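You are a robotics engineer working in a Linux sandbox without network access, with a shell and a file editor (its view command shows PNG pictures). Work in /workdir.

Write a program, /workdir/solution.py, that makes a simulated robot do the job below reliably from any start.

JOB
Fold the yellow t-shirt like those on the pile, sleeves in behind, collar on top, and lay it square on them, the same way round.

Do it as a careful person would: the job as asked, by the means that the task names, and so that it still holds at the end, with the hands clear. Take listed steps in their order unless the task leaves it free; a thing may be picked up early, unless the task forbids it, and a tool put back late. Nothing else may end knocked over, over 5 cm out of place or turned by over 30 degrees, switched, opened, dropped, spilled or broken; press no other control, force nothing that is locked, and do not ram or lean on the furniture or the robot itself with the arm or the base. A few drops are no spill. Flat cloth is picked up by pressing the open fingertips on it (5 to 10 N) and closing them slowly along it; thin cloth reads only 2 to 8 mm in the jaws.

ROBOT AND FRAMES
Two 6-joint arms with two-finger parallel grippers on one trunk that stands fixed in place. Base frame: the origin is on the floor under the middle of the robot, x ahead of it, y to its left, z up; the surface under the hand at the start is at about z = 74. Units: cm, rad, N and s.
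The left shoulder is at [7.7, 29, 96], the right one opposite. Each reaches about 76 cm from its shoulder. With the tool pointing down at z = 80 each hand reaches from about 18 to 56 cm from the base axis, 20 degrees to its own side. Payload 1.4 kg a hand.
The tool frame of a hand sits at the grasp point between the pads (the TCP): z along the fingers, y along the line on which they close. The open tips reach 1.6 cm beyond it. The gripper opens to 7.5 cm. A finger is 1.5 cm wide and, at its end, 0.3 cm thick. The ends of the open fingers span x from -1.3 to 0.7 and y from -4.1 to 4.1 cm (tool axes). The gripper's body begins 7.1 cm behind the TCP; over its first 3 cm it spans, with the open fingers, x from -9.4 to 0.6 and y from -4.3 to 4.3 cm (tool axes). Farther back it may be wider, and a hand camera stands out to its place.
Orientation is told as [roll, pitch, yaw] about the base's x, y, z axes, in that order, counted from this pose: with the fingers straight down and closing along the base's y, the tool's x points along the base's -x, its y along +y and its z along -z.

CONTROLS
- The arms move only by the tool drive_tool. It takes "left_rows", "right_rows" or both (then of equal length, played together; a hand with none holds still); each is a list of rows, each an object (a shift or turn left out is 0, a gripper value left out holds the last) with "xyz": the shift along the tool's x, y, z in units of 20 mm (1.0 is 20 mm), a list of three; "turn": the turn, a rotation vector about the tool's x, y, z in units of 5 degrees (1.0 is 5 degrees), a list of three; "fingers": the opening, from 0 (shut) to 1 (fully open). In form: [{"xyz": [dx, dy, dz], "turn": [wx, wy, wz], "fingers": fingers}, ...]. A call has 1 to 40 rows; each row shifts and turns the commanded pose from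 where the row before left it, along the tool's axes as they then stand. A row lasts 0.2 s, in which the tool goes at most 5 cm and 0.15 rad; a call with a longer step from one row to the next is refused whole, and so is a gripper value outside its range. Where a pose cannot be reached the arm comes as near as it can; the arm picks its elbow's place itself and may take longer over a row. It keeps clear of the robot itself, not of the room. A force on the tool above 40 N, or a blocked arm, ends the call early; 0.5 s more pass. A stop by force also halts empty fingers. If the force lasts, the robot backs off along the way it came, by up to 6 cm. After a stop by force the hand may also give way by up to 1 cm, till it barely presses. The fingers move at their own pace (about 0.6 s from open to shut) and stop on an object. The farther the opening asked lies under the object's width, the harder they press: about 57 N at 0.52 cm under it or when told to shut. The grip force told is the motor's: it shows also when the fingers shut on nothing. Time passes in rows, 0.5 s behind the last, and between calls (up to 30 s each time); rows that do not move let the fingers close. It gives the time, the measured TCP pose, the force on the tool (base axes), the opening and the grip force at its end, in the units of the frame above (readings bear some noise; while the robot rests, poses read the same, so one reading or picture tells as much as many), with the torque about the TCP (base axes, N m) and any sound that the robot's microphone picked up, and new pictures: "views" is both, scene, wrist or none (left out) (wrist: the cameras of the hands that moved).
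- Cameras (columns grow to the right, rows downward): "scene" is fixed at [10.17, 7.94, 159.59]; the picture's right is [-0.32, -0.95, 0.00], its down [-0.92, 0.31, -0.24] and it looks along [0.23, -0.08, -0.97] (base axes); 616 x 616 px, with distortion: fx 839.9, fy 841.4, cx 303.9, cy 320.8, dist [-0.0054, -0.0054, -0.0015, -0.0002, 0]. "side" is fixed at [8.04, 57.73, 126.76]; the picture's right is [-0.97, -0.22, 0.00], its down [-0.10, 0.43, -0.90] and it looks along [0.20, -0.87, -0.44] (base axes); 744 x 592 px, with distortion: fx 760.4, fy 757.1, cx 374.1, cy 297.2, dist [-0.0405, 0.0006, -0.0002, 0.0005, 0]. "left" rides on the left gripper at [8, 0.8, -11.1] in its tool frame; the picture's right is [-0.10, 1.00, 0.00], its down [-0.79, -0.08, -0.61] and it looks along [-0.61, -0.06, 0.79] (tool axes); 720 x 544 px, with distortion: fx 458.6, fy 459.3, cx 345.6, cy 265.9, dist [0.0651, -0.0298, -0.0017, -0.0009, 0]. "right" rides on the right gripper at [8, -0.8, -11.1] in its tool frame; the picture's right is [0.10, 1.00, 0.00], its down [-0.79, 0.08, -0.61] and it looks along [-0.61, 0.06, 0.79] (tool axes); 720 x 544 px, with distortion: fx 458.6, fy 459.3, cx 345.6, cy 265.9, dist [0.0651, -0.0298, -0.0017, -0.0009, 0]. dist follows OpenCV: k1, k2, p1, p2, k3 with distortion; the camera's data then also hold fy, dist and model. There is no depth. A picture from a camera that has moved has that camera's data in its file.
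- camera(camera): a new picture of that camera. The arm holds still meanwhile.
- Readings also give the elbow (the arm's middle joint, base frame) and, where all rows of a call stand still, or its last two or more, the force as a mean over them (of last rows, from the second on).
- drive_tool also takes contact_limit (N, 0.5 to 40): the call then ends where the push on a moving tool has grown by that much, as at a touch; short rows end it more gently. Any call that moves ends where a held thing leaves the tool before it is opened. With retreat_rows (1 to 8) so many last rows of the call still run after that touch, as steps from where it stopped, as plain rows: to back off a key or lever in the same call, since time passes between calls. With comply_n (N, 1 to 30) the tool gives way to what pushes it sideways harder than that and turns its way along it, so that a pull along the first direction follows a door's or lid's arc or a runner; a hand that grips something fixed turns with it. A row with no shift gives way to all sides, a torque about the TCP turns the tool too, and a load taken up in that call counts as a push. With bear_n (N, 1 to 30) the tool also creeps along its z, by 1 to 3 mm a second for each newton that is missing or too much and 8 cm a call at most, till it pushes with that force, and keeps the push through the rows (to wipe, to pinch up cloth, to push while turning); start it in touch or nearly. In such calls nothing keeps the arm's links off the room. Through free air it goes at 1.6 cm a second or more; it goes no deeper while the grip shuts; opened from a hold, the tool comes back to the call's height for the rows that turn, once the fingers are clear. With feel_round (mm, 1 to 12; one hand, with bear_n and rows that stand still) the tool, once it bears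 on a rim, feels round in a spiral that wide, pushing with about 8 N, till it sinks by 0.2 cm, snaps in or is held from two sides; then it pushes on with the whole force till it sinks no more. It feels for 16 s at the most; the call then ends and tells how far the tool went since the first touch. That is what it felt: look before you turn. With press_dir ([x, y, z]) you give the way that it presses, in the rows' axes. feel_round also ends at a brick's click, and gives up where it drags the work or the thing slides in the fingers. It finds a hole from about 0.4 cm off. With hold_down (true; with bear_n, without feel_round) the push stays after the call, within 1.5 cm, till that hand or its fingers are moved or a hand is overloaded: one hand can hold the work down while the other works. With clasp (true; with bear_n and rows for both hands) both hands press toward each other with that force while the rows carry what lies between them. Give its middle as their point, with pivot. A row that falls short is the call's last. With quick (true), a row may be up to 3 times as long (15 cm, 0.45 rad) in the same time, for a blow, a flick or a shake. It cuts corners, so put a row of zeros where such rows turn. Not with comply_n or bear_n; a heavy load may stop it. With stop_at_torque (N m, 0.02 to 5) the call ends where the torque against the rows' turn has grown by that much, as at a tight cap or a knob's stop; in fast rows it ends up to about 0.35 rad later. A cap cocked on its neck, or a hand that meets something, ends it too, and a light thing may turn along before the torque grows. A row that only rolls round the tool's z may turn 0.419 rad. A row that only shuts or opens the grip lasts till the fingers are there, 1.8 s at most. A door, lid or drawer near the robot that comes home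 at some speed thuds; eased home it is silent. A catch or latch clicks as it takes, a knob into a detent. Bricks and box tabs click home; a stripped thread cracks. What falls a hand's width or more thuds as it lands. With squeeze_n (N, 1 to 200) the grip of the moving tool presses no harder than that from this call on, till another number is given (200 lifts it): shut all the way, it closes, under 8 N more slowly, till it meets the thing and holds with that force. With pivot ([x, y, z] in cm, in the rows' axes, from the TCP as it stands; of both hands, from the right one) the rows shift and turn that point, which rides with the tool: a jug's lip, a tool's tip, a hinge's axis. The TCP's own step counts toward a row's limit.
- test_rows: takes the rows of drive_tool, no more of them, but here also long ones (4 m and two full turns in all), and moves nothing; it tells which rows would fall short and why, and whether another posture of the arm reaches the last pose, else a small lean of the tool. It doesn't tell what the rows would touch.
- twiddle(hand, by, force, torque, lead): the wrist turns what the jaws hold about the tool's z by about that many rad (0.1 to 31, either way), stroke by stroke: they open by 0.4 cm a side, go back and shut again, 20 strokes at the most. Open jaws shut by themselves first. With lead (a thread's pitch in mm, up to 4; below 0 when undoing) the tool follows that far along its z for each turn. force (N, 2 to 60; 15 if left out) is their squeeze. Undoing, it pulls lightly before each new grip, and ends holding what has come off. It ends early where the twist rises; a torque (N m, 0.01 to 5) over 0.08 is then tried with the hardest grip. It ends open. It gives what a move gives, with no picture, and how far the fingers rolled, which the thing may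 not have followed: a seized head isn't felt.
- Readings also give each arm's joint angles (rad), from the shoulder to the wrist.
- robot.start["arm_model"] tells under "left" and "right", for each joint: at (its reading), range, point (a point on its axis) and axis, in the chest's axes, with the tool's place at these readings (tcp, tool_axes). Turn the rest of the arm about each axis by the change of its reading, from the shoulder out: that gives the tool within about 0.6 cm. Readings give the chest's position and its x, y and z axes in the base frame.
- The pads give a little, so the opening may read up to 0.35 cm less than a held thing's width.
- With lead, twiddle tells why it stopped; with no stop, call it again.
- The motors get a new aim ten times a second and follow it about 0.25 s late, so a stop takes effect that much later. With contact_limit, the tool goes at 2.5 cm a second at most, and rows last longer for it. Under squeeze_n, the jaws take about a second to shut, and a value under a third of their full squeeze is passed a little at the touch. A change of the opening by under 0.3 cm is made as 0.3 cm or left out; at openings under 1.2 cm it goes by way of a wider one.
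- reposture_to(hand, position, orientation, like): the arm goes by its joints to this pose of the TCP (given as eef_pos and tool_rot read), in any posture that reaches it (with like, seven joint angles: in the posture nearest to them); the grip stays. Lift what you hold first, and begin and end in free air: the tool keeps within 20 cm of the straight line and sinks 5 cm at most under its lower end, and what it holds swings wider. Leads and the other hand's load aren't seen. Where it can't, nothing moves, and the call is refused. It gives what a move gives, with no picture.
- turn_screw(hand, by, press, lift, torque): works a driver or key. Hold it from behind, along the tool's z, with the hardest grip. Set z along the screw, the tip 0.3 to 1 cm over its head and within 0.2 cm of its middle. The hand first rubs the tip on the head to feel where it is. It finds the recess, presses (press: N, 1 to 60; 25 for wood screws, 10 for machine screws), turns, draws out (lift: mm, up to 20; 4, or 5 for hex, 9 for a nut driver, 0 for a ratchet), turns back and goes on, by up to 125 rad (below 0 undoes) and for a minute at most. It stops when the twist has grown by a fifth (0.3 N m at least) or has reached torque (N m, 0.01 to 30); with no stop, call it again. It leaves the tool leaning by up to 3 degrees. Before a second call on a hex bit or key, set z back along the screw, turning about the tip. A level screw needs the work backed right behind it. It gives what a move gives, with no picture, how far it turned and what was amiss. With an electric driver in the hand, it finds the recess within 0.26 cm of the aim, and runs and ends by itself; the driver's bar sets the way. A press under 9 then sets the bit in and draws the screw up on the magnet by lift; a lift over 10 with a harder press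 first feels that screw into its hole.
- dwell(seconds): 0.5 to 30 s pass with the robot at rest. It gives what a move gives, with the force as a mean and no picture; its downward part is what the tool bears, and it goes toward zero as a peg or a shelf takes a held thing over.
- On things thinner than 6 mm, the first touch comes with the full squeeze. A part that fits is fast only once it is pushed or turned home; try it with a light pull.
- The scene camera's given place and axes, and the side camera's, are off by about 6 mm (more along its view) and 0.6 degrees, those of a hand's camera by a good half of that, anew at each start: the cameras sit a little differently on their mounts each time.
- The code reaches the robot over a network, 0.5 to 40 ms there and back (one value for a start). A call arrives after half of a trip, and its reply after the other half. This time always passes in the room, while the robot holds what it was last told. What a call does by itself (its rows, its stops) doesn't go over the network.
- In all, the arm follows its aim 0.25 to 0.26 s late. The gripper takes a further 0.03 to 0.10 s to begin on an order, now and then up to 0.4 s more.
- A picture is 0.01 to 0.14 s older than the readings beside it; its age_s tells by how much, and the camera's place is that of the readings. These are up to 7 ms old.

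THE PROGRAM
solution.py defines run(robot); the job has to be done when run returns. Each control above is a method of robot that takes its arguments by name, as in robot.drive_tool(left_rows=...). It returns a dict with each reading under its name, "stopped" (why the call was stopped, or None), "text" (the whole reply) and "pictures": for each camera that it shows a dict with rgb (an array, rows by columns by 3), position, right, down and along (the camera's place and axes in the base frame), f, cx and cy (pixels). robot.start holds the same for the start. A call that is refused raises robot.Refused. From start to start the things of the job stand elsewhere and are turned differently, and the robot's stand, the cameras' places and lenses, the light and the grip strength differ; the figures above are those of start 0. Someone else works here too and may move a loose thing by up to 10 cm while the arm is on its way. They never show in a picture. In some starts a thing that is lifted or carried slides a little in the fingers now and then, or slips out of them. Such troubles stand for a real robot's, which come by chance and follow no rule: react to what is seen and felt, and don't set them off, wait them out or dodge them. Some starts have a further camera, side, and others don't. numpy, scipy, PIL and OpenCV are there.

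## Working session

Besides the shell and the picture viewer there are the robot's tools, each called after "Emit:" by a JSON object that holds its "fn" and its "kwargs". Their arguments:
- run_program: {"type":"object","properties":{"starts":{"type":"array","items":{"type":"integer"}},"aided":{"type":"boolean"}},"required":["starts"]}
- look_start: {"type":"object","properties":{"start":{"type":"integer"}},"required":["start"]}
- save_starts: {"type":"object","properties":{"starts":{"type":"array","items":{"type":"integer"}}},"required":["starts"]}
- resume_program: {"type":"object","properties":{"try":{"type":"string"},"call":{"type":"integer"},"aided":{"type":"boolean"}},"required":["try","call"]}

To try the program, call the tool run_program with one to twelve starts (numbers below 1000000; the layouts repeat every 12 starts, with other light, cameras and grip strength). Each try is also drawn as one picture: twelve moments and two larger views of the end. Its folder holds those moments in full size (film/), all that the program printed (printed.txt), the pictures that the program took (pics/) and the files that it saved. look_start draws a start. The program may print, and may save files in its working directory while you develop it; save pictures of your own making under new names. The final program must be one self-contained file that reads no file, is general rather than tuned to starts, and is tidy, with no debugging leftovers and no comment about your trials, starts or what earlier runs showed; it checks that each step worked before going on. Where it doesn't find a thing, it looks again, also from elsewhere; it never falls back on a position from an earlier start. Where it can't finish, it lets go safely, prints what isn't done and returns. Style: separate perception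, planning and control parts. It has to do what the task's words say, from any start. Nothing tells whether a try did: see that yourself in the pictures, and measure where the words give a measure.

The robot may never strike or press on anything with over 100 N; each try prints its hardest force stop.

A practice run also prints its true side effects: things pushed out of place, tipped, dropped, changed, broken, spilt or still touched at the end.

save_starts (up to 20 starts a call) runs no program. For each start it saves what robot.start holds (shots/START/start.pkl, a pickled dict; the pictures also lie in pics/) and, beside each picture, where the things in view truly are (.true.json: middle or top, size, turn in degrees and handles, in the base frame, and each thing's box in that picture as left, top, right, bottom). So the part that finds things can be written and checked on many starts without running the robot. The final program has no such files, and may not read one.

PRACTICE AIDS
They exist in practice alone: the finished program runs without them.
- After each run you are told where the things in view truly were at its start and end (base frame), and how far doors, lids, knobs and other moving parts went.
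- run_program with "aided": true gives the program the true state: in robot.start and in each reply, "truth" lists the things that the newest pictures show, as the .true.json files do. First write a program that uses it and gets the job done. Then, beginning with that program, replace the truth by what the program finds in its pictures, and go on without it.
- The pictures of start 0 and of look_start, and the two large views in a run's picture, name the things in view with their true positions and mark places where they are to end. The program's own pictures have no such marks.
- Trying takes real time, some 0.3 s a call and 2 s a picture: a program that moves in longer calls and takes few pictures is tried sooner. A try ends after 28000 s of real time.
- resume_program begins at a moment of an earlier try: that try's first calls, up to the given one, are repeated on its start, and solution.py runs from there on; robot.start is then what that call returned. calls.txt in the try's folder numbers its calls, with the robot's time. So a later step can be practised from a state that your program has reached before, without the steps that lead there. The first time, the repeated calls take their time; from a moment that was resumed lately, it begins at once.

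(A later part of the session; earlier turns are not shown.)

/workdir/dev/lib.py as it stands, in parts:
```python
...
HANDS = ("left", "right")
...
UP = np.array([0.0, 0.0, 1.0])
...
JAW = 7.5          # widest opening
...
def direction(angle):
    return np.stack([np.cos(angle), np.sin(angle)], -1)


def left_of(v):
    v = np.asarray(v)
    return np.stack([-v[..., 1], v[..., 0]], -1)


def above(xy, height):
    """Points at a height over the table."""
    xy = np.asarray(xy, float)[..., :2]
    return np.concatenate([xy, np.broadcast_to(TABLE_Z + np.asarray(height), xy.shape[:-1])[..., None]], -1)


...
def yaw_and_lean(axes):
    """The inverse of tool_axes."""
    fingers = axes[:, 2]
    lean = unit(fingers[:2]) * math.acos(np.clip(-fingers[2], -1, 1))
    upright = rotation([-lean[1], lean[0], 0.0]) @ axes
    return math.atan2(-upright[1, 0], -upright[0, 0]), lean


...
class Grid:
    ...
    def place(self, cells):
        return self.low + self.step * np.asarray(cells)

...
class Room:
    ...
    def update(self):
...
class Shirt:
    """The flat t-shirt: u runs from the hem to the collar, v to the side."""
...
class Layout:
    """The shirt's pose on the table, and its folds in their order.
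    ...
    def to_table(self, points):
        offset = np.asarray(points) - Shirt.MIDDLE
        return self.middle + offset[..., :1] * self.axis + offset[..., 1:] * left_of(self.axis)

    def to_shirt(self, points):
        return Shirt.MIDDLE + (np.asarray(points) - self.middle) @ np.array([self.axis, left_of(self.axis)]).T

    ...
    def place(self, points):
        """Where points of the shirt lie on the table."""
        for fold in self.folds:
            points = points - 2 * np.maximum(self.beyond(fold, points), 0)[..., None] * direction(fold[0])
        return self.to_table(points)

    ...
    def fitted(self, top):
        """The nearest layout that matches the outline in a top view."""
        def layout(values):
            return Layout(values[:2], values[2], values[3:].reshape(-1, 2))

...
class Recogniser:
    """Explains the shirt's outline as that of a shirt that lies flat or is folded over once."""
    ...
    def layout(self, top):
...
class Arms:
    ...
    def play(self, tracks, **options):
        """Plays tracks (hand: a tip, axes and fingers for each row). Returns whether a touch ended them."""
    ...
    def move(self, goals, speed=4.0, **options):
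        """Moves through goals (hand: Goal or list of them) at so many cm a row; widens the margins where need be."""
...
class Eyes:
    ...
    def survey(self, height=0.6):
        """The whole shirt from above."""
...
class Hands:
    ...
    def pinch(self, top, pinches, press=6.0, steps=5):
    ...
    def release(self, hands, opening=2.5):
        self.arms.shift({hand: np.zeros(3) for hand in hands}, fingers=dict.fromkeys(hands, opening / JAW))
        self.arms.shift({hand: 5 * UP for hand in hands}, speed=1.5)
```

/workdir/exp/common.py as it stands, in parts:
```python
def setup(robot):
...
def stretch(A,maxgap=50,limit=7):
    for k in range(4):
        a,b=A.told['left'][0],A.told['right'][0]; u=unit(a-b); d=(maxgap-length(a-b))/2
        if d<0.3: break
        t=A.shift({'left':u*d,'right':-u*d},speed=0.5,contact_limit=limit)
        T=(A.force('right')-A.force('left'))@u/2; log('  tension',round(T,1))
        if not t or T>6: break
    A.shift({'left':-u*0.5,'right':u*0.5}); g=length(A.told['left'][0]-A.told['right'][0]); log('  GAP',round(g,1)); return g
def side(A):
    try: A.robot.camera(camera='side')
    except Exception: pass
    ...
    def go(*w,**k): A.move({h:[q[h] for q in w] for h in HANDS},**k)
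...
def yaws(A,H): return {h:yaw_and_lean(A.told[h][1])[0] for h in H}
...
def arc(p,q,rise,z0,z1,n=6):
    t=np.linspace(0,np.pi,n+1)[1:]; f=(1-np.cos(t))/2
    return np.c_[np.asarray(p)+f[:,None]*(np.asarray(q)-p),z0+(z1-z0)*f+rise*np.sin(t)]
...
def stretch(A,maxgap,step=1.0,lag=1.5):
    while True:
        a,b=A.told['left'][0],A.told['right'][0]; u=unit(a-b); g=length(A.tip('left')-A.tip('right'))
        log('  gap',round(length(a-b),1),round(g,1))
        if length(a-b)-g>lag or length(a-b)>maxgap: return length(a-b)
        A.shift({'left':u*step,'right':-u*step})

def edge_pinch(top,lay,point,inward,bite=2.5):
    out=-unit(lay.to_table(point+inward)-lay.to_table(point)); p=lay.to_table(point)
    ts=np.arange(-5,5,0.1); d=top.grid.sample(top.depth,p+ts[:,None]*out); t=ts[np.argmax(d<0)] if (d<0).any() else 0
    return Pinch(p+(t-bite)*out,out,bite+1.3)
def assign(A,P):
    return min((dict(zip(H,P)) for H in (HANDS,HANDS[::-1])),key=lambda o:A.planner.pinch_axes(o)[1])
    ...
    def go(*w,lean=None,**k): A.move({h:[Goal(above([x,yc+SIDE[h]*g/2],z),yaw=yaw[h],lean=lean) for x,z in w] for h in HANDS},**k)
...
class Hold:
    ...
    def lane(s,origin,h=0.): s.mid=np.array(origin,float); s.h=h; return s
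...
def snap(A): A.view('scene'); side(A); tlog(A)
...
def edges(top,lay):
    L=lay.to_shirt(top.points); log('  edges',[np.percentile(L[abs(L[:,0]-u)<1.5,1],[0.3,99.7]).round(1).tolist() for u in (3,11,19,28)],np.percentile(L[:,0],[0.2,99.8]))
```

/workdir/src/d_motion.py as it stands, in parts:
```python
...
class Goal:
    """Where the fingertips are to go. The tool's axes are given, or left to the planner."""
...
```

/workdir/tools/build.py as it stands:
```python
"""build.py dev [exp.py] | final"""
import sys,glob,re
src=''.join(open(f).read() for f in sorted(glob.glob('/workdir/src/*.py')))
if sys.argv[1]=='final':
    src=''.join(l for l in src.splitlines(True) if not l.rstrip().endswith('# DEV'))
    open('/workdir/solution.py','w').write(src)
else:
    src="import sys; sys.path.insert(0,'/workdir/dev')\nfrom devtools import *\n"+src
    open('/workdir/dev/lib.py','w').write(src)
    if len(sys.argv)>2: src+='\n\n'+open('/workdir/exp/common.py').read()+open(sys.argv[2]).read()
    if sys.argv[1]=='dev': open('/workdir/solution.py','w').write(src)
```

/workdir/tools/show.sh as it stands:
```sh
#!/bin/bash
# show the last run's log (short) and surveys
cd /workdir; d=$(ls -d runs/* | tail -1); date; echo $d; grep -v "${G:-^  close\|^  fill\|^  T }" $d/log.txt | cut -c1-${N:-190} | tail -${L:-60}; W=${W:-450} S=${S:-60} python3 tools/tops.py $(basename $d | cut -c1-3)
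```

View /workdir/v/a.jpg

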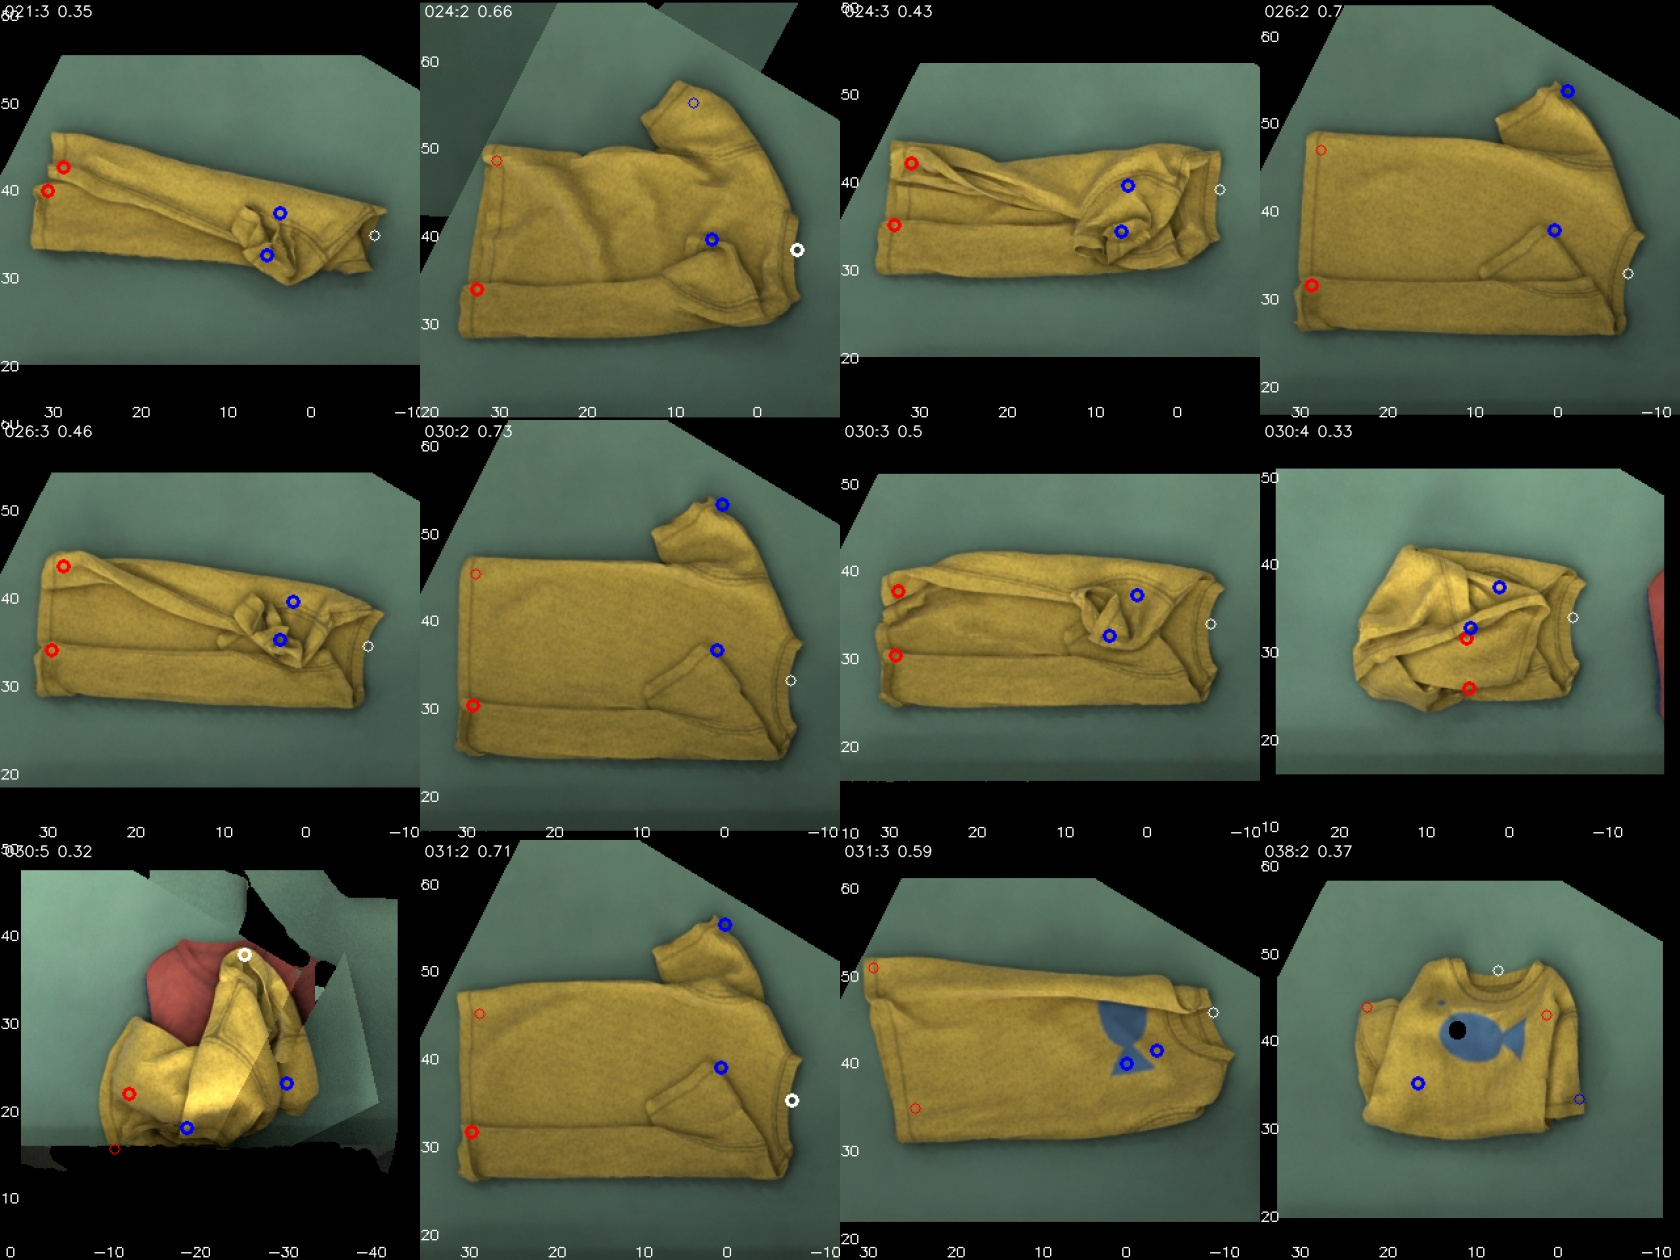

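```bash
cd /workdir && cat >> exp/common.py <<'E'
def flick(A,hands,d,by=5.0,opening=3.5,drop=0.):
    d=np.r_[d,0]; T={}
    for h in hands:
        p,R=A.told[h]; T[h]=[(p+d*opening/2*k,R,opening/JAW*k) for k in (0.5,1,1)]+[(p+d*(opening/2+by*k)-drop*UP*min(1,2*k),R,None) for k in (0.25,0.5,0.75,1)]+[(p+d*(opening/2+by)+UP*k,R,None) for k in (2,4,6)]
    A.play(T)
def know_pile(room,x,y,c):
    class P:
        height=6.5
        def corners(s,m): C=direction(c); return np.array([[x,y]+a*(10+m)*C+b*(9+m)*left_of(C) for a,b in((1,1),(1,-1),(-1,-1),(-1,1))])
    room.pile=P(); room.update()
E
cat > exp/e10.py <<'E'
def main(robot):
    A,E,Hd,room=setup(robot); R=Recogniser(); know_pile(room,31.5,-24.2,0.07)
    top=E.survey(); lay=R.layout(top); log(lay); s=1
    e=14.3; pin=assign(A,[edge_pinch(top,lay,np.array([0,e-4.4]),np.array([1.,0])),edge_pinch(top,lay,np.array([34.6,e-4.4]),np.array([-1.,0]))])
    H=Hold(A,Hd,top,pin); H.go((-2,8),(0,37),speed=3); H.stretch(); H.lane((35,16.5),-0.436)
    H.go((31,37),(33,32),(6,3.5),(0,2.0),speed=3); Hd.release(HANDS)
    top=E.survey(); lay=R.layout(top); log(lay); edges(top,lay)
    s=max((1,-1),key=lambda s:lay.place(Shirt.CUFF*[1,s])[0]); n=left_of(lay.axis)*s
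    pin=assign(A,[edge_pinch(top,lay,np.array([2.,14*s]),np.array([0,-s]),2.0),edge_pinch(top,lay,np.array([23.5,20*s]),np.array([0,-s]),2.0)]); hem,cuff=pin
    Hd.pinch(top,pin); L=lay.to_shirt(top.points); near=[np.percentile(s*L[abs(L[:,0]-u)<3,1],0.5) for u in (4,26)]; log('  near',near)
    yaw=yaws(A,pin); P={h:lay.to_shirt(p.place) for h,p in pin.items()}; log(P)
    M={h:np.array([p[0],(2*(k+17.5)+a)*s-p[1]]) for (h,p),a,k in zip(P.items(),(-1.5,0.0),near)}; log(M)
    ways={hem:arc(P[hem],M[hem],2.5,1,2.0),cuff:arc(P[cuff],M[cuff],7,1,2.5)}
    A.move({h:[Goal(above(lay.to_table(p[:2]),p[2]),yaw=yaw[h],lean=n*0.9) for p in w] for h,w in ways.items()},speed=2.5); snap(A)
    log('  lean',[np.degrees(yaw_and_lean(A.told[h][1])[1]) for h in HANDS]); flick(A,HANDS,-n,3.5)
    top=E.survey(); lay=Layout(lay.middle,lay.turn,np.array([[-np.pi/2,8.5],[np.pi/2,8.5]])).fitted(top); log(lay); edges(top,lay); side(A)
E
python3 tools/build.py dev exp/e10.py
```

```text
(no output)
```

Emit:
{"fn": "resume_program", "kwargs": {"try": "019_start2", "call": 120, "aided": true}}

```text
start 2: the program ran to its end; ended at 243 s after 1 calls; force stops 0; side effects: none; picture: runs/039_start2/film.png
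truly, at the start (base frame, cm): yellow t-shirt middle [36.7, 1.5, 76.2], its own corners (two of the hem, then the upper outer ends) [[32.2, -4.2, 75.7], [31.8, -1.0, 74.1], [37.6, -1.3, 74.1], [29.4, 10.5, 74.1]], the middle of its top edge [39.8, 3.7, 74.4], 23% lying open; folded red t-shirt middle [31.5, -24.2, 79.1], turned -86.0 degrees; folded white t-shirt middle [31.4, -24.6, 77.0], turned -85.0 degrees; folded blue t-shirt middle [32.0, -24.2, 75.0], turned -88.0 degrees
truly, at the end (base frame, cm): yellow t-shirt middle [36.0, 10.4, 74.4], its own corners (two of the hem, then the upper outer ends) [[46.9, 31.2, 74.2], [21.9, 27.5, 75.2], [25.0, -1.1, 75.1], [57.7, 5.0, 74.4]], the middle of its top edge [37.3, -6.6, 74.2], 90% lying open; folded red t-shirt middle [31.5, -24.2, 79.1], turned -86.0 degrees; folded white t-shirt middle [31.4, -24.6, 77.0], turned -85.0 degrees; folded blue t-shirt middle [32.0, -24.2, 75.0], turned -88.0 degrees; twine spool middle [35.8, -79.5, 77.7], turned -90.0 degrees; clothes basket middle [63.8, -46.5, 78.2], turned -90.0 degrees
EXC
```

```bash
cd /workdir && G="^  fill\|^  gap\|^t=" W=520 S=52 L=40 tools/show.sh; grep leant $(ls -d runs/* | tail -1)/log.txt
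```

```text
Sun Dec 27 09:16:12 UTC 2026
runs/039_start2
resumed /workdir/runs/019_start2/cmd.jsonl
  T [[46.9, 31.2, 74.2], [21.9, 27.5, 75.2], [25.0, -1.1, 75.1], [57.7, 5.0, 74.4]] [37.3, -6.6, 74.2] 0.9 77.2
  SURVEY 1 area 1131 t 242.7
Layout(middle=array([35.4, 11.8]), turn=4.813192517731773, folds=array([[ 4.7, 14.8]]), misfit=0.34140602097013684)
  pinch {'left': (array([43.5, 29.9]), 3.0, array([0., 0.])), 'right': (array([46.6, -0.6]), 4.0, array([6. , 0.4]))} 0.04
  violation 2.83
  violation 5.23
  violation 7.83
e)/2; s.h=s.line-np.pi/2
    ~~~~~~~~^^^^^^^^^
  File "solution.py", line 1076, in pinch
    corrections, sweeps, shifts = self.aim(top, pinches), {}, {}
                                  ~~~~~~~~^^^^^^^^^^^^^^
  File "solution.py", line 1064, in aim
    self.arms.move({hand: [self.eyes.rise(hand), Goal(above(pinch.middle, TRAVEL), axes[hand], fingers=1.0),
    ~~~~~~~~~~~~~~^^^^^^^^^^^^^^^^^^^^^^^^^^^^^^^^^^^^^^^^^^^^^^^^^^^^^^^^^^^^^^^^^^^^^^^^^^^^^^^^^^^^^^^^^^
                           Goal(above(pinch.middle, pinch.height + self.HOVER), axes[hand])]
                           ^^^^^^^^^^^^^^^^^^^^^^^^^^^^^^^^^^^^^^^^^^^^^^^^^^^^^^^^^^^^^^^^^
                    for hand, pinch in pinches.items()})
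                    ^^^^^^^^^^^^^^^^^^^^^^^^^^^^^^^^^^^^
  File "solution.py", line 954, in move
    raise Trouble("no safe way for the arms")
<run_path>.Trouble: no safe way for the arms
```

View /workdir/v/a.jpg

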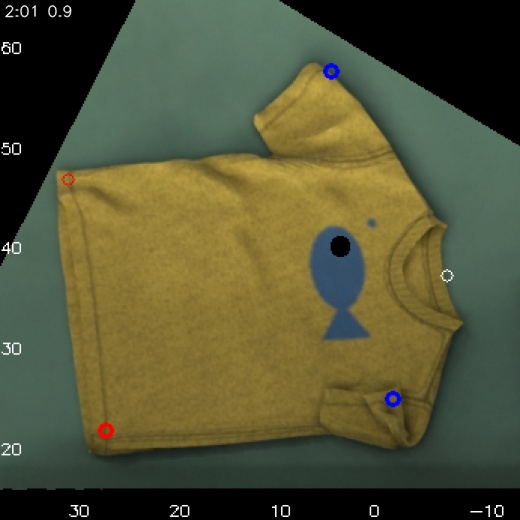

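```bash
cd /workdir; ls; wc -l src/*.py exp/*.py; cat src/d_motion.py
```

```text
dev
exp
pics
runs
shots
solution.py
src
start0
tools
v
  226 src/a_geometry.py
  171 src/b_cameras.py
  126 src/c1_scene.py
  117 src/c2_shirt.py
  207 src/d_motion.py
  121 src/f_control.py
  121 src/g_skills.py
   16 exp/calib.py
  142 exp/common.py
   17 exp/e1.py
   16 exp/e10.py
   18 exp/e2.py
   30 exp/e3.py
   37 exp/e4.py
   11 exp/e5.py
   14 exp/e6.py
   15 exp/e7.py
   14 exp/e8.py
    8 exp/e9.py
 1427 total


# ======================================================================================
# Planning: arm motions
# ======================================================================================

@dataclass
class Goal:
    """Where the fingertips are to go. The tool's axes are given, or left to the planner."""
    tip: np.ndarray
    axes: np.ndarray = None
    yaw: float = None        # yaw and lean are wished for, where axes is not given
    lean: np.ndarray = None
    fingers: float = None


@dataclass
class Pinch:
    """A hold on the cloth's edge: one finger stands on the cloth at place, the other sweeps the edge toward it."""
    place: np.ndarray
    outward: np.ndarray
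    opening: float = 3.8
    height: float = 0.3
    lean: tuple = (0.0, 0.0)

    @property
    def middle(self):
        return self.place + self.outward * self.opening / 2


class MotionPlanner:
    """Chooses the tool's orientation along given fingertip paths, clear of joint stops, robot and room."""

    PLINTH = np.array([16.6, 44.0, 88.0])     # front, side and top of the beam that bears the arms
    NODE_SPACING = 6.0
    ROW_TURN = 0.135
    POSTURES = np.radians(np.array([(yaw, out, across) for yaw in range(-105, 106, 15)
                                    for out in range(-36, 101, 8) for across in (-28, -14, 0, 14, 28)], float))

    PINCHES = np.radians(np.array([(yaw, lean) for yaw in range(-110, 111, 10) for lean in range(-42, 49, 6)], float))
    CAMERA = np.array([8.0, 0.0, -12.7])      # from the fingertips, in tool axes
    SIGHT = np.array([-0.37, 0.0, 0.93])      # through the middle of the picture's free half

    def __init__(self, arms, room):
        self.arms, self.room = arms, room
        steps = (self.POSTURES[:, None] - self.POSTURES[None]).astype(np.float32)
        self.change = (steps ** 2).sum(-1)
        self.caution = 0.0       # cm added to the margins, where the robot refuses a path

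    def violation(self, hand, tip, axes, reserve=0.8):
        """How far (about cm) poses go beyond what is safe; 0 where they are fine.

        The robot judges its own limits by the joints as read; the room meets the arm where it truly is."""
        arm, radius = self.arms[hand], ArmModel.RADII[ArmModel.HAND]
        joints, spare = arm.solve(tip, axes)
        balls, body = arm.balls(joints - arm.errors)[..., ArmModel.HAND, :], arm.balls(joints)[..., ArmModel.BODY, :]
        beyond = np.abs(balls) - self.PLINTH
        beyond[..., 0] = balls[..., 0] - self.PLINTH[0]
        plinth = length(np.maximum(beyond, 0)) + np.minimum(beyond.max(-1), 0) - radius
        column = np.hypot(arm.distance(balls), np.maximum(balls[..., 2] - 108, 0)) - radius
        pole = length(balls[..., :2]) - radius
        ground = body[..., 2] - ArmModel.RADII[ArmModel.BODY] - self.room.height(body)
        gaps = [20 * (arm.joint_room(joints - arm.errors) - 0.07), spare - reserve, plinth.min(-1) - 2.0,
                column.min(-1) - 10.0, pole.min(-1) - 8.0]
        return sum(np.maximum(self.caution - gap, 0) for gap in gaps) + np.maximum(2.0 - ground.min(-1), 0)

    def crowding(self, balls, other_balls):
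        """Like violation, for the gap between the arms, for every pair of poses; a wide gap is liked best."""
        radii, gap = ArmModel.RADII + 1.3 * (ArmModel.BALLS[:, 0] < 6), np.inf
        for mine, others in zip(balls, other_balls):
            gaps = cdist(mine.reshape(-1, 3), others.reshape(-1, 3)).reshape(mine.shape[:-1] + (-1, len(radii)))
            gap = np.minimum(gap, (gaps - radii - radii[:, None, None]).min((-1, -3)) - self.caution)
        return np.maximum(3.5 - gap, 0) + 0.004 * np.clip(9.5 - gap, 0, 6) ** 2

    def balls(self, hand, tip, axes):
        """The arm's balls: first where they truly are, then where the robot takes them to be."""
        arm = self.arms[hand]
        joints = arm.solve(np.asarray(tip, float), axes)[0]
        return arm.balls(np.array([joints, joints - arm.errors]))

    def posture_of(self, hand, tip, axes):
        bearing = self.arms[hand].bearing(tip)
        yaw, lean = yaw_and_lean(axes)
        return np.array([wrap(yaw - bearing), lean @ direction(bearing), lean @ left_of(direction(bearing))])

    def axes_of(self, hand, tip, postures):
        bearing = self.arms[hand].bearing(tip)
        out = direction(bearing)
        return tool_axes(bearing + postures[..., 0], postures[..., 1:2] * out + postures[..., 2:3] * left_of(out))

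    def viewpoint(self, hand, target, distance, posture, other_pose):
        """A safe pose, near that posture, from which the hand's camera sees target beside the fingers."""
        axes = self.axes_of(hand, target, self.POSTURES)
        stretch = np.array([0.8, 1.0, 1.25, 1.55])[:, None]
        tips = target - axes @ self.CAMERA - distance * stretch[..., None] * (axes @ self.SIGHT)
        axes = np.broadcast_to(axes, tips.shape + (3,))
        cost = ((self.POSTURES - posture) ** 2 @ [0.4, 1, 1] + 2 * (stretch - 1) ** 2
                + 5 * np.maximum(TABLE_Z + TRAVEL - tips[..., 2], 0)
                + 5 * self.violation(hand, tips, axes)
                + 5 * self.crowding(self.balls(hand, tips, axes), self.balls(OTHER[hand], *other_pose))[..., 0])
        best = np.unravel_index(cost.argmin(), cost.shape)
        return Goal(tips[best], axes[best], fingers=1.0)

    def pinch_options(self, hand, pinch):
        """Axes with both fingertips level, their cost and their balls, the best first."""
        tip = above(pinch.middle, pinch.height)
        yaw = self.PINCHES[:, 0] + self.arms[hand].bearing(tip)
        lean = self.PINCHES[:, 1:] * direction(yaw)
        axes = tool_axes(yaw, lean)
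        cost = (0.08 * self.PINCHES[:, 0] ** 2 + length(lean - pinch.lean) ** 2
                + 1.5 * (direction(yaw) @ pinch.outward) ** 2 + 5 * self.violation(hand, tip, axes, reserve=2.5))
        order = cost.argsort()[:100]
        return axes[order], cost[order], self.balls(hand, tip, axes[order])

    def pinch_axes(self, pinches):
        """Tool axes for pinches (hand: Pinch) that are made together, and the cost of that choice."""
        options = {hand: self.pinch_options(hand, pinch) for hand, pinch in pinches.items()}
        if len(options) == 1:
            (hand, (axes, cost, _)), = options.items()
            return {hand: axes[0]}, cost[0]
        (left, left_cost, left_balls), (right, right_cost, right_balls) = (options[hand] for hand in HANDS)
        cost = left_cost[:, None] + right_cost + 5 * self.crowding(left_balls, right_balls)
        i, j = np.unravel_index(cost.argmin(), cost.shape)
        return {"left": left[i], "right": right[j]}, cost[i, j]

    def orient(self, hand, nodes, other_balls):
        """Axes for each node, by dynamic programming over a grid of postures."""
        options, back, total = [], [], np.zeros(1)
        for i, node in enumerate(nodes):
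            if node.axes is None:
                postures = self.POSTURES
                axes = self.axes_of(hand, node.tip, postures)
                cost = postures ** 2 @ [0.05, 0.25, 0.5]
                if node.yaw is not None:
                    cost += 0.8 * wrap(postures[:, 0] + self.arms[hand].bearing(node.tip) - node.yaw) ** 2
                if node.lean is not None:
                    cost += 2.0 * ((axes[:, :2, 2] - unit(node.lean) * math.sin(length(node.lean))) ** 2).sum(-1)
                alone = self.violation(hand, node.tip, axes)
                cost += 5 * alone
                if other_balls is not None:
                    near = alone < alone.min() + 1.0
                    cost[near] += 5 * self.crowding(self.balls(hand, node.tip, axes[near]), other_balls[:, i])[:, 0]
                    cost[~near] += 50
            else:
                postures, axes, cost = self.posture_of(hand, node.tip, node.axes)[None], node.axes[None], 0.0
            if options:
                before = options[-1][0]
                change = self.change if len(before) == len(postures) > 1 else \
                    ((postures[:, None] - before[None]) ** 2).sum(-1)
                through = 4 * change + total.astype(np.float32)
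                back.append(through.argmin(1))
                total = through.min(1) + cost
            options.append((postures, axes))
        picks = [int(total.argmin())]
        for step in reversed(back):
            picks.append(step[picks[-1]])
        return np.array([axes[pick] for (_, axes), pick in zip(options, reversed(picks))])

    def worst(self, paths):
        """The worst violation along both arms' paths (hand: tips, axes), which run in step."""
        crowding = np.diagonal(self.crowding(*(self.balls(hand, *paths[hand]) for hand in HANDS)))
        return (crowding + sum(self.violation(hand, *paths[hand]) for hand in HANDS))[1:].max()

    def plan(self, poses, goals, speed):
        """Tracks from poses (hand: tip, axes) through goals (hand: list of Goal), both hands in step.

        A track holds a tip, axes and fingers for each row. Returns the tracks and the worst violation."""
        nodes, ends = {hand: [Goal(*poses[hand])] for hand in goals}, []
        for leg in zip(*goals.values()):
            count = max(length(goal.tip - nodes[hand][-1].tip) for hand, goal in zip(goals, leg))
            count = max(1, math.ceil(count / (self.NODE_SPACING - self.caution)))
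            for hand, goal in zip(goals, leg):
                last = nodes[hand][-1]
                steady = last.axes is not None and goal.axes is not None and np.abs(last.axes - goal.axes).max() < 0.1
                nodes[hand] += [Goal(last.tip + (goal.tip - last.tip) * i / count, goal.axes if steady else None,
                                     goal.yaw, goal.lean) for i in range(1, count)] + [goal]
            ends.append(len(nodes[hand]) - 1)

        def still(count):
            return {hand: [np.repeat(part[None], count, 0) for part in poses[hand]] for hand in HANDS if hand not in goals}

        paths = still(ends[-1] + 1)
        for hand in list(goals) * len(goals):
            if hand not in paths or self.worst(paths) > 0.05:
                other = self.balls(OTHER[hand], *paths[OTHER[hand]]) if OTHER[hand] in paths else None
                paths[hand] = np.array([node.tip for node in nodes[hand]], float), self.orient(hand, nodes[hand], other)
        tracks = self.timed({hand: paths[hand] for hand in goals}, goals, ends, speed)
        rows = {hand: [np.array(part) for part in zip(poses[hand], *(row[:2] for row in track))]
                for hand, track in tracks.items()}
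        return tracks, self.worst({**still(len(tracks[hand]) + 1), **rows})

    def timed(self, paths, goals, ends, speed):
        """Cuts paths into rows of at most speed cm, with a row's end at each goal."""
        turns = {hand: rotation_vector(np.swapaxes(axes[:-1], 1, 2) @ axes[1:]) for hand, (_, axes) in paths.items()}
        spans = np.max([np.maximum(length(np.diff(tips, axis=0)) / speed, length(turns[hand]) / self.ROW_TURN)
                        for hand, (tips, _) in paths.items()], 0)
        clock = np.r_[0, np.cumsum(spans + 1e-6)]
        tracks = {hand: [] for hand in paths}
        for leg, (first, last) in enumerate(zip([0] + ends, ends)):
            moments = np.linspace(clock[first], clock[last], math.ceil(clock[last] - clock[first]) + 1)[1:]
            for place in np.interp(moments, clock, np.arange(len(clock))):
                node = min(int(place), last - 1)
                part = place - node
                for hand, (tips, axes) in paths.items():
                    tracks[hand].append((tips[node] * (1 - part) + tips[node + 1] * part,
                                         axes[node] @ rotation(turns[hand][node] * part), goals[hand][leg].fingers))
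        return tracks
```

```bash
cd /workdir; cat src/f_control.py src/g_skills.py
```

```text
# ======================================================================================
# Control: the arms
# ======================================================================================

class Arms:
    """Drives the two arms by fingertip poses and keeps track of what they were last told."""

    MAX_ROWS = 40

    def __init__(self, robot, planner, calibration):
        self.robot, self.planner, self.calibration = robot, planner, calibration
        self.reading = dict(robot.start)
        self.sent = {hand: self.read_pose(hand) for hand in HANDS}      # in the robot's own figures
        self.told = {}                                                  # the same, corrected
        self.recalibrate()

    def recalibrate(self, hands=HANDS):
        self.told.update({hand: self.calibration.true_pose(hand, *self.sent[hand]) for hand in hands})

    def read_pose(self, hand):
        """Fingertip position and tool axes as read."""
        axes = Rotation.from_euler("xyz", self.reading[hand + "_tool_rot"]).as_matrix() @ FINGERS_DOWN
        return np.array(self.reading[hand + "_eef_pos"]) + TIP * axes[:, 2], axes

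    def pose(self, hand):
        return self.calibration.true_pose(hand, *self.read_pose(hand))

    def tip(self, hand):
        return self.pose(hand)[0]

    def opening(self, hand):
        return self.reading[hand + "_gripper_width"]

    def force(self, hand):
        return np.array(self.reading[hand + "_wrist_force"])

    def rows(self, hand, track):
        """Rows that follow a track, and the pose that they end in as the robot counts."""
        tip, axes = self.sent[hand]
        rows = []
        for *pose, fingers in track:
            next_tip, next_axes = self.calibration.read_pose(hand, *pose)
            shift = axes.T @ ((next_tip - TIP * next_axes[:, 2]) - (tip - TIP * axes[:, 2]))
            rows.append({"xyz": (shift / 2).round(4).tolist(),
                         "turn": (rotation_vector(axes.T @ next_axes) / math.radians(5)).round(4).tolist()})
            if fingers is not None:
                rows[-1]["fingers"] = float(fingers)
            tip, axes = next_tip, next_axes
        return rows, (tip, axes)

    def play(self, tracks, **options):
        """Plays tracks (hand: a tip, axes and fingers for each row). Returns whether a touch ended them."""
        count = len(next(iter(tracks.values())))
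        for first in range(0, count, self.MAX_ROWS):
            rows = {hand: self.rows(hand, track[first:first + self.MAX_ROWS]) for hand, track in tracks.items()}
            reply = self.robot.drive_tool(**{hand + "_rows": rows[hand][0] for hand in rows}, **options)
            self.reading.update(reply)
            stopped = reply["stopped"] or next((text for key, text in reply.items() if "out of reach" in key), "")
            touched = "contact_limit" in options and "as much as was asked" in stopped
            for hand, (_, end) in rows.items():
                if touched:
                    (tip, axes), way = self.sent[hand], unit(end[0] - self.sent[hand][0])
                    self.sent[hand] = tip + way * (way @ (self.read_pose(hand)[0] - tip)), axes
                else:
                    self.sent[hand] = self.read_pose(hand) if stopped else self.without_drift(hand, *end)
                    if "bear_n" in options:
                        self.sent[hand][0][2] = self.read_pose(hand)[0][2]
            self.recalibrate(rows)
            trace(self, reply, rows)  # DEV
            if touched:
                return True
            if stopped:
                raise Trouble("a move ended early: " + str(stopped))
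        return False

    def without_drift(self, hand, sent_tip, sent_axes):
        """In free air the tool rests near its command; what lies beyond that is an error in our books."""
        if length(self.force(hand)) > 6.0:
            return sent_tip, sent_axes
        tip, axes = self.read_pose(hand)
        shift, turn = tip - sent_tip, rotation_vector(axes @ sent_axes.T)
        return (sent_tip + unit(shift) * max(0.0, length(shift) - 0.7),
                rotation(unit(turn) * max(0.0, length(turn) - 0.035)) @ sent_axes)

    def in_reach(self, tracks):
        count = len(next(iter(tracks.values())))
        picks = np.unique(np.linspace(count - 1, 0, self.MAX_ROWS).round().astype(int))
        rows = {hand + "_rows": self.rows(hand, [track[i] for i in picks])[0] for hand, track in tracks.items()}
        verdict = self.robot.test_rows(**rows)["text"]
        if "fall short" in verdict: log("  TEST", verdict[:200])  # DEV
        return "fall short" not in verdict

    def move(self, goals, speed=4.0, **options):
        """Moves through goals (hand: Goal or list of them) at so many cm a row; widens the margins where need be."""
        goals = {hand: list(way) if isinstance(way, (list, tuple)) else [way] for hand, way in goals.items()}
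        for caution in (0.0, 1.2, 2.5):
            self.planner.caution = caution
            tracks, violation = self.planner.plan(self.told, goals, speed)
            self.planner.caution = 0.0
            if violation > 0.15: log("  violation", round(violation, 2))  # DEV
            if violation < 1.6 + caution and self.in_reach(tracks):
                return self.play(tracks, **options)
        raise Trouble("no safe way for the arms")

    def shift(self, shifts, speed=2.0, fingers=None, **options):
        """Moves hands straight by shifts (hand: vector) without turning them."""
        count = max(1, math.ceil(max(length(np.asarray(shift, float)) for shift in shifts.values()) / speed))
        return self.play({hand: [(self.told[hand][0] + np.asarray(shift) * i / count, self.told[hand][1],
                                  fingers and fingers[hand])
                                 for i in range(1, count + 1)] for hand, shift in shifts.items()}, **options)

    def settle(self, hands):
        self.shift({hand: np.zeros(3) for hand in hands})

    def view(self, camera):
        reply = self.robot.camera(camera=camera)
        self.reading["truth"] = reply.get("truth", [])  # DEV
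        return self.calibration.apply(View(camera, reply["pictures"][camera],
                                           self.read_pose(camera) if camera in HANDS else None))


# ======================================================================================
# Control: looking
# ======================================================================================

class Eyes:
    """Moves the cameras to where they can see, and hands their views to perception."""

    AREA = Grid((8, -62), (92, 76), 0.15)
    STEEP = (0.0, -0.3, 0.0)
    FILL_POSTURES = (STEEP, (1.2, -0.1, 0.25), (-1.2, -0.1, -0.25), STEEP)
    CALIBRATION_POSTURES = ((-1.4, 0.0, 0.3, 42), (-0.7, 0.5, -0.3, 28), (0.0, -0.2, 0.0, 42),
                            (0.7, 0.5, 0.3, 28), (1.4, 0.0, -0.3, 42))

    def __init__(self, arms, room):
        self.arms, self.room, self.planner = arms, room, arms.planner

    def rise(self, hand):
        tip = self.arms.told[hand][0]
        return Goal(np.r_[tip[:2], max(tip[2], TABLE_Z + TRAVEL)], fingers=1.0)

    def park(self, hands=HANDS):
        """Takes hands aside, out of the scene camera's and each other's way."""
        goals = {hand: Goal(np.array([28.0, 44 * SIDE[hand], TABLE_Z + 26]), yaw=-0.6 * SIDE[hand]) for hand in hands}
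        goals = {hand: [self.rise(hand), goal] for hand, goal in goals.items()
                 if length(goal.tip - self.arms.told[hand][0]) > 2}
        if goals:
            self.arms.move(goals)

    def look(self, hand, target, distance=40.0, posture=STEEP):
        self.park([OTHER[hand]])
        goal = self.planner.viewpoint(hand, target, distance, posture, self.arms.told[OTHER[hand]])
        self.arms.move({hand: [self.rise(hand), goal]})
        self.arms.settle([hand])
        return self.arms.view(hand)

    def nearer_hand(self, point):
        return min(HANDS, key=lambda hand: self.planner.arms[hand].distance(point))

    def survey(self, height=0.6):
        """The whole shirt from above."""
        self.park()
        top = TopView(self.AREA, height).add(self.arms.view("scene"))
        for posture in self.FILL_POSTURES:
            spots = top.blind_spots()
            if not spots:
                break
            spot = spots[0]
            view = self.look(self.nearer_hand(spot), above(spot, 0), posture=posture)
            shift, agreement = top.offset(view, spot, 14, 3.0)
            log("  fill", spot, shift, round(agreement, 2))  # DEV
            if agreement > 0.2:
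                view.position = view.position + np.r_[shift, 0]
            top.add(view)
        top.finish()
        dump(self.arms, top)  # DEV
        return top

    def calibrate(self, centre):
        """Views the shirt from many sides, to learn the cameras' and the joints' errors and the table's extent."""
        self.park()
        views = [self.arms.view("scene")]
        for hand in HANDS:
            for *posture, distance in self.CALIBRATION_POSTURES:
                try:
                    views.append(self.look(hand, above(centre, 2), distance, posture))
                except Trouble:
                    log("  skipped a view")  # DEV
                    continue
        used = self.arms.calibration.fit(views, centre)
        log("  used", used, {k: np.r_[np.degrees(e[:-3]), e[-3:]] for k, e in self.arms.calibration.errors.items()})  # DEV
        self.arms.recalibrate()
        return views


# ======================================================================================
# Control: handling cloth
# ======================================================================================

class Hands:
    """Takes, carries and lays cloth."""

    HOVER = 4.5

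    def __init__(self, arms, eyes):
        self.arms, self.eyes, self.planner = arms, eyes, arms.planner

    def aim(self, top, pinches):
        """Brings the hands over their pinches; returns what close views add to each place."""
        axes, cost = self.planner.pinch_axes(pinches)
        log("  pinch", {h: (p.place, np.degrees(yaw_and_lean(axes[h])[0]).round(), np.degrees(yaw_and_lean(axes[h])[1])) for h, p in pinches.items()}, round(cost, 2))  # DEV
        self.eyes.park([hand for hand in HANDS if hand not in pinches])
        self.arms.move({hand: [self.eyes.rise(hand), Goal(above(pinch.middle, TRAVEL), axes[hand], fingers=1.0),
                               Goal(above(pinch.middle, pinch.height + self.HOVER), axes[hand])]
                        for hand, pinch in pinches.items()})
        self.arms.settle(pinches)
        corrections = {}
        for hand, pinch in pinches.items():
            shift, agreement = top.offset(self.arms.view(hand), pinch.place, 9, 2.5)
            log("  close", hand, shift, round(agreement, 2))  # DEV
            corrections[hand] = -shift * (0.6 if agreement > 0.3 and axes[hand][2, 2] < -0.9 else 0.0)
        return corrections

    def pinch(self, top, pinches, press=6.0, steps=5):
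        corrections, sweeps, shifts = self.aim(top, pinches), {}, {}
        for hand, pinch in pinches.items():
            closing = unit(self.arms.told[hand][1][:2, 1])
            sweeps[hand] = -closing * np.sign(closing @ pinch.outward) * pinch.opening / 2
            shifts[hand] = np.r_[pinch.place - sweeps[hand] + corrections[hand] - self.arms.tip(hand)[:2], -2.0]
        self.arms.shift(shifts, speed=0.8, fingers={hand: pinch.opening / JAW for hand, pinch in pinches.items()})
        for hand, pinch in pinches.items():
            tip, axes = self.arms.told[hand]
            wait = [(tip, axes, None)] * math.ceil(4 + (tip[2] - TABLE_Z) / 0.32)
            shut = [(tip + np.r_[sweeps[hand], 0] * part, axes, pinch.opening / JAW * (1 - part))
                    for part in np.linspace(0, 1, steps + 1)[1:]]
            self.arms.play({hand: wait + shut}, bear_n=press, press_dir=(axes.T @ -UP).tolist())

    def release(self, hands, opening=2.5):
        self.arms.shift({hand: np.zeros(3) for hand in hands}, fingers=dict.fromkeys(hands, opening / JAW))
        self.arms.shift({hand: 5 * UP for hand in hands}, speed=1.5)
```

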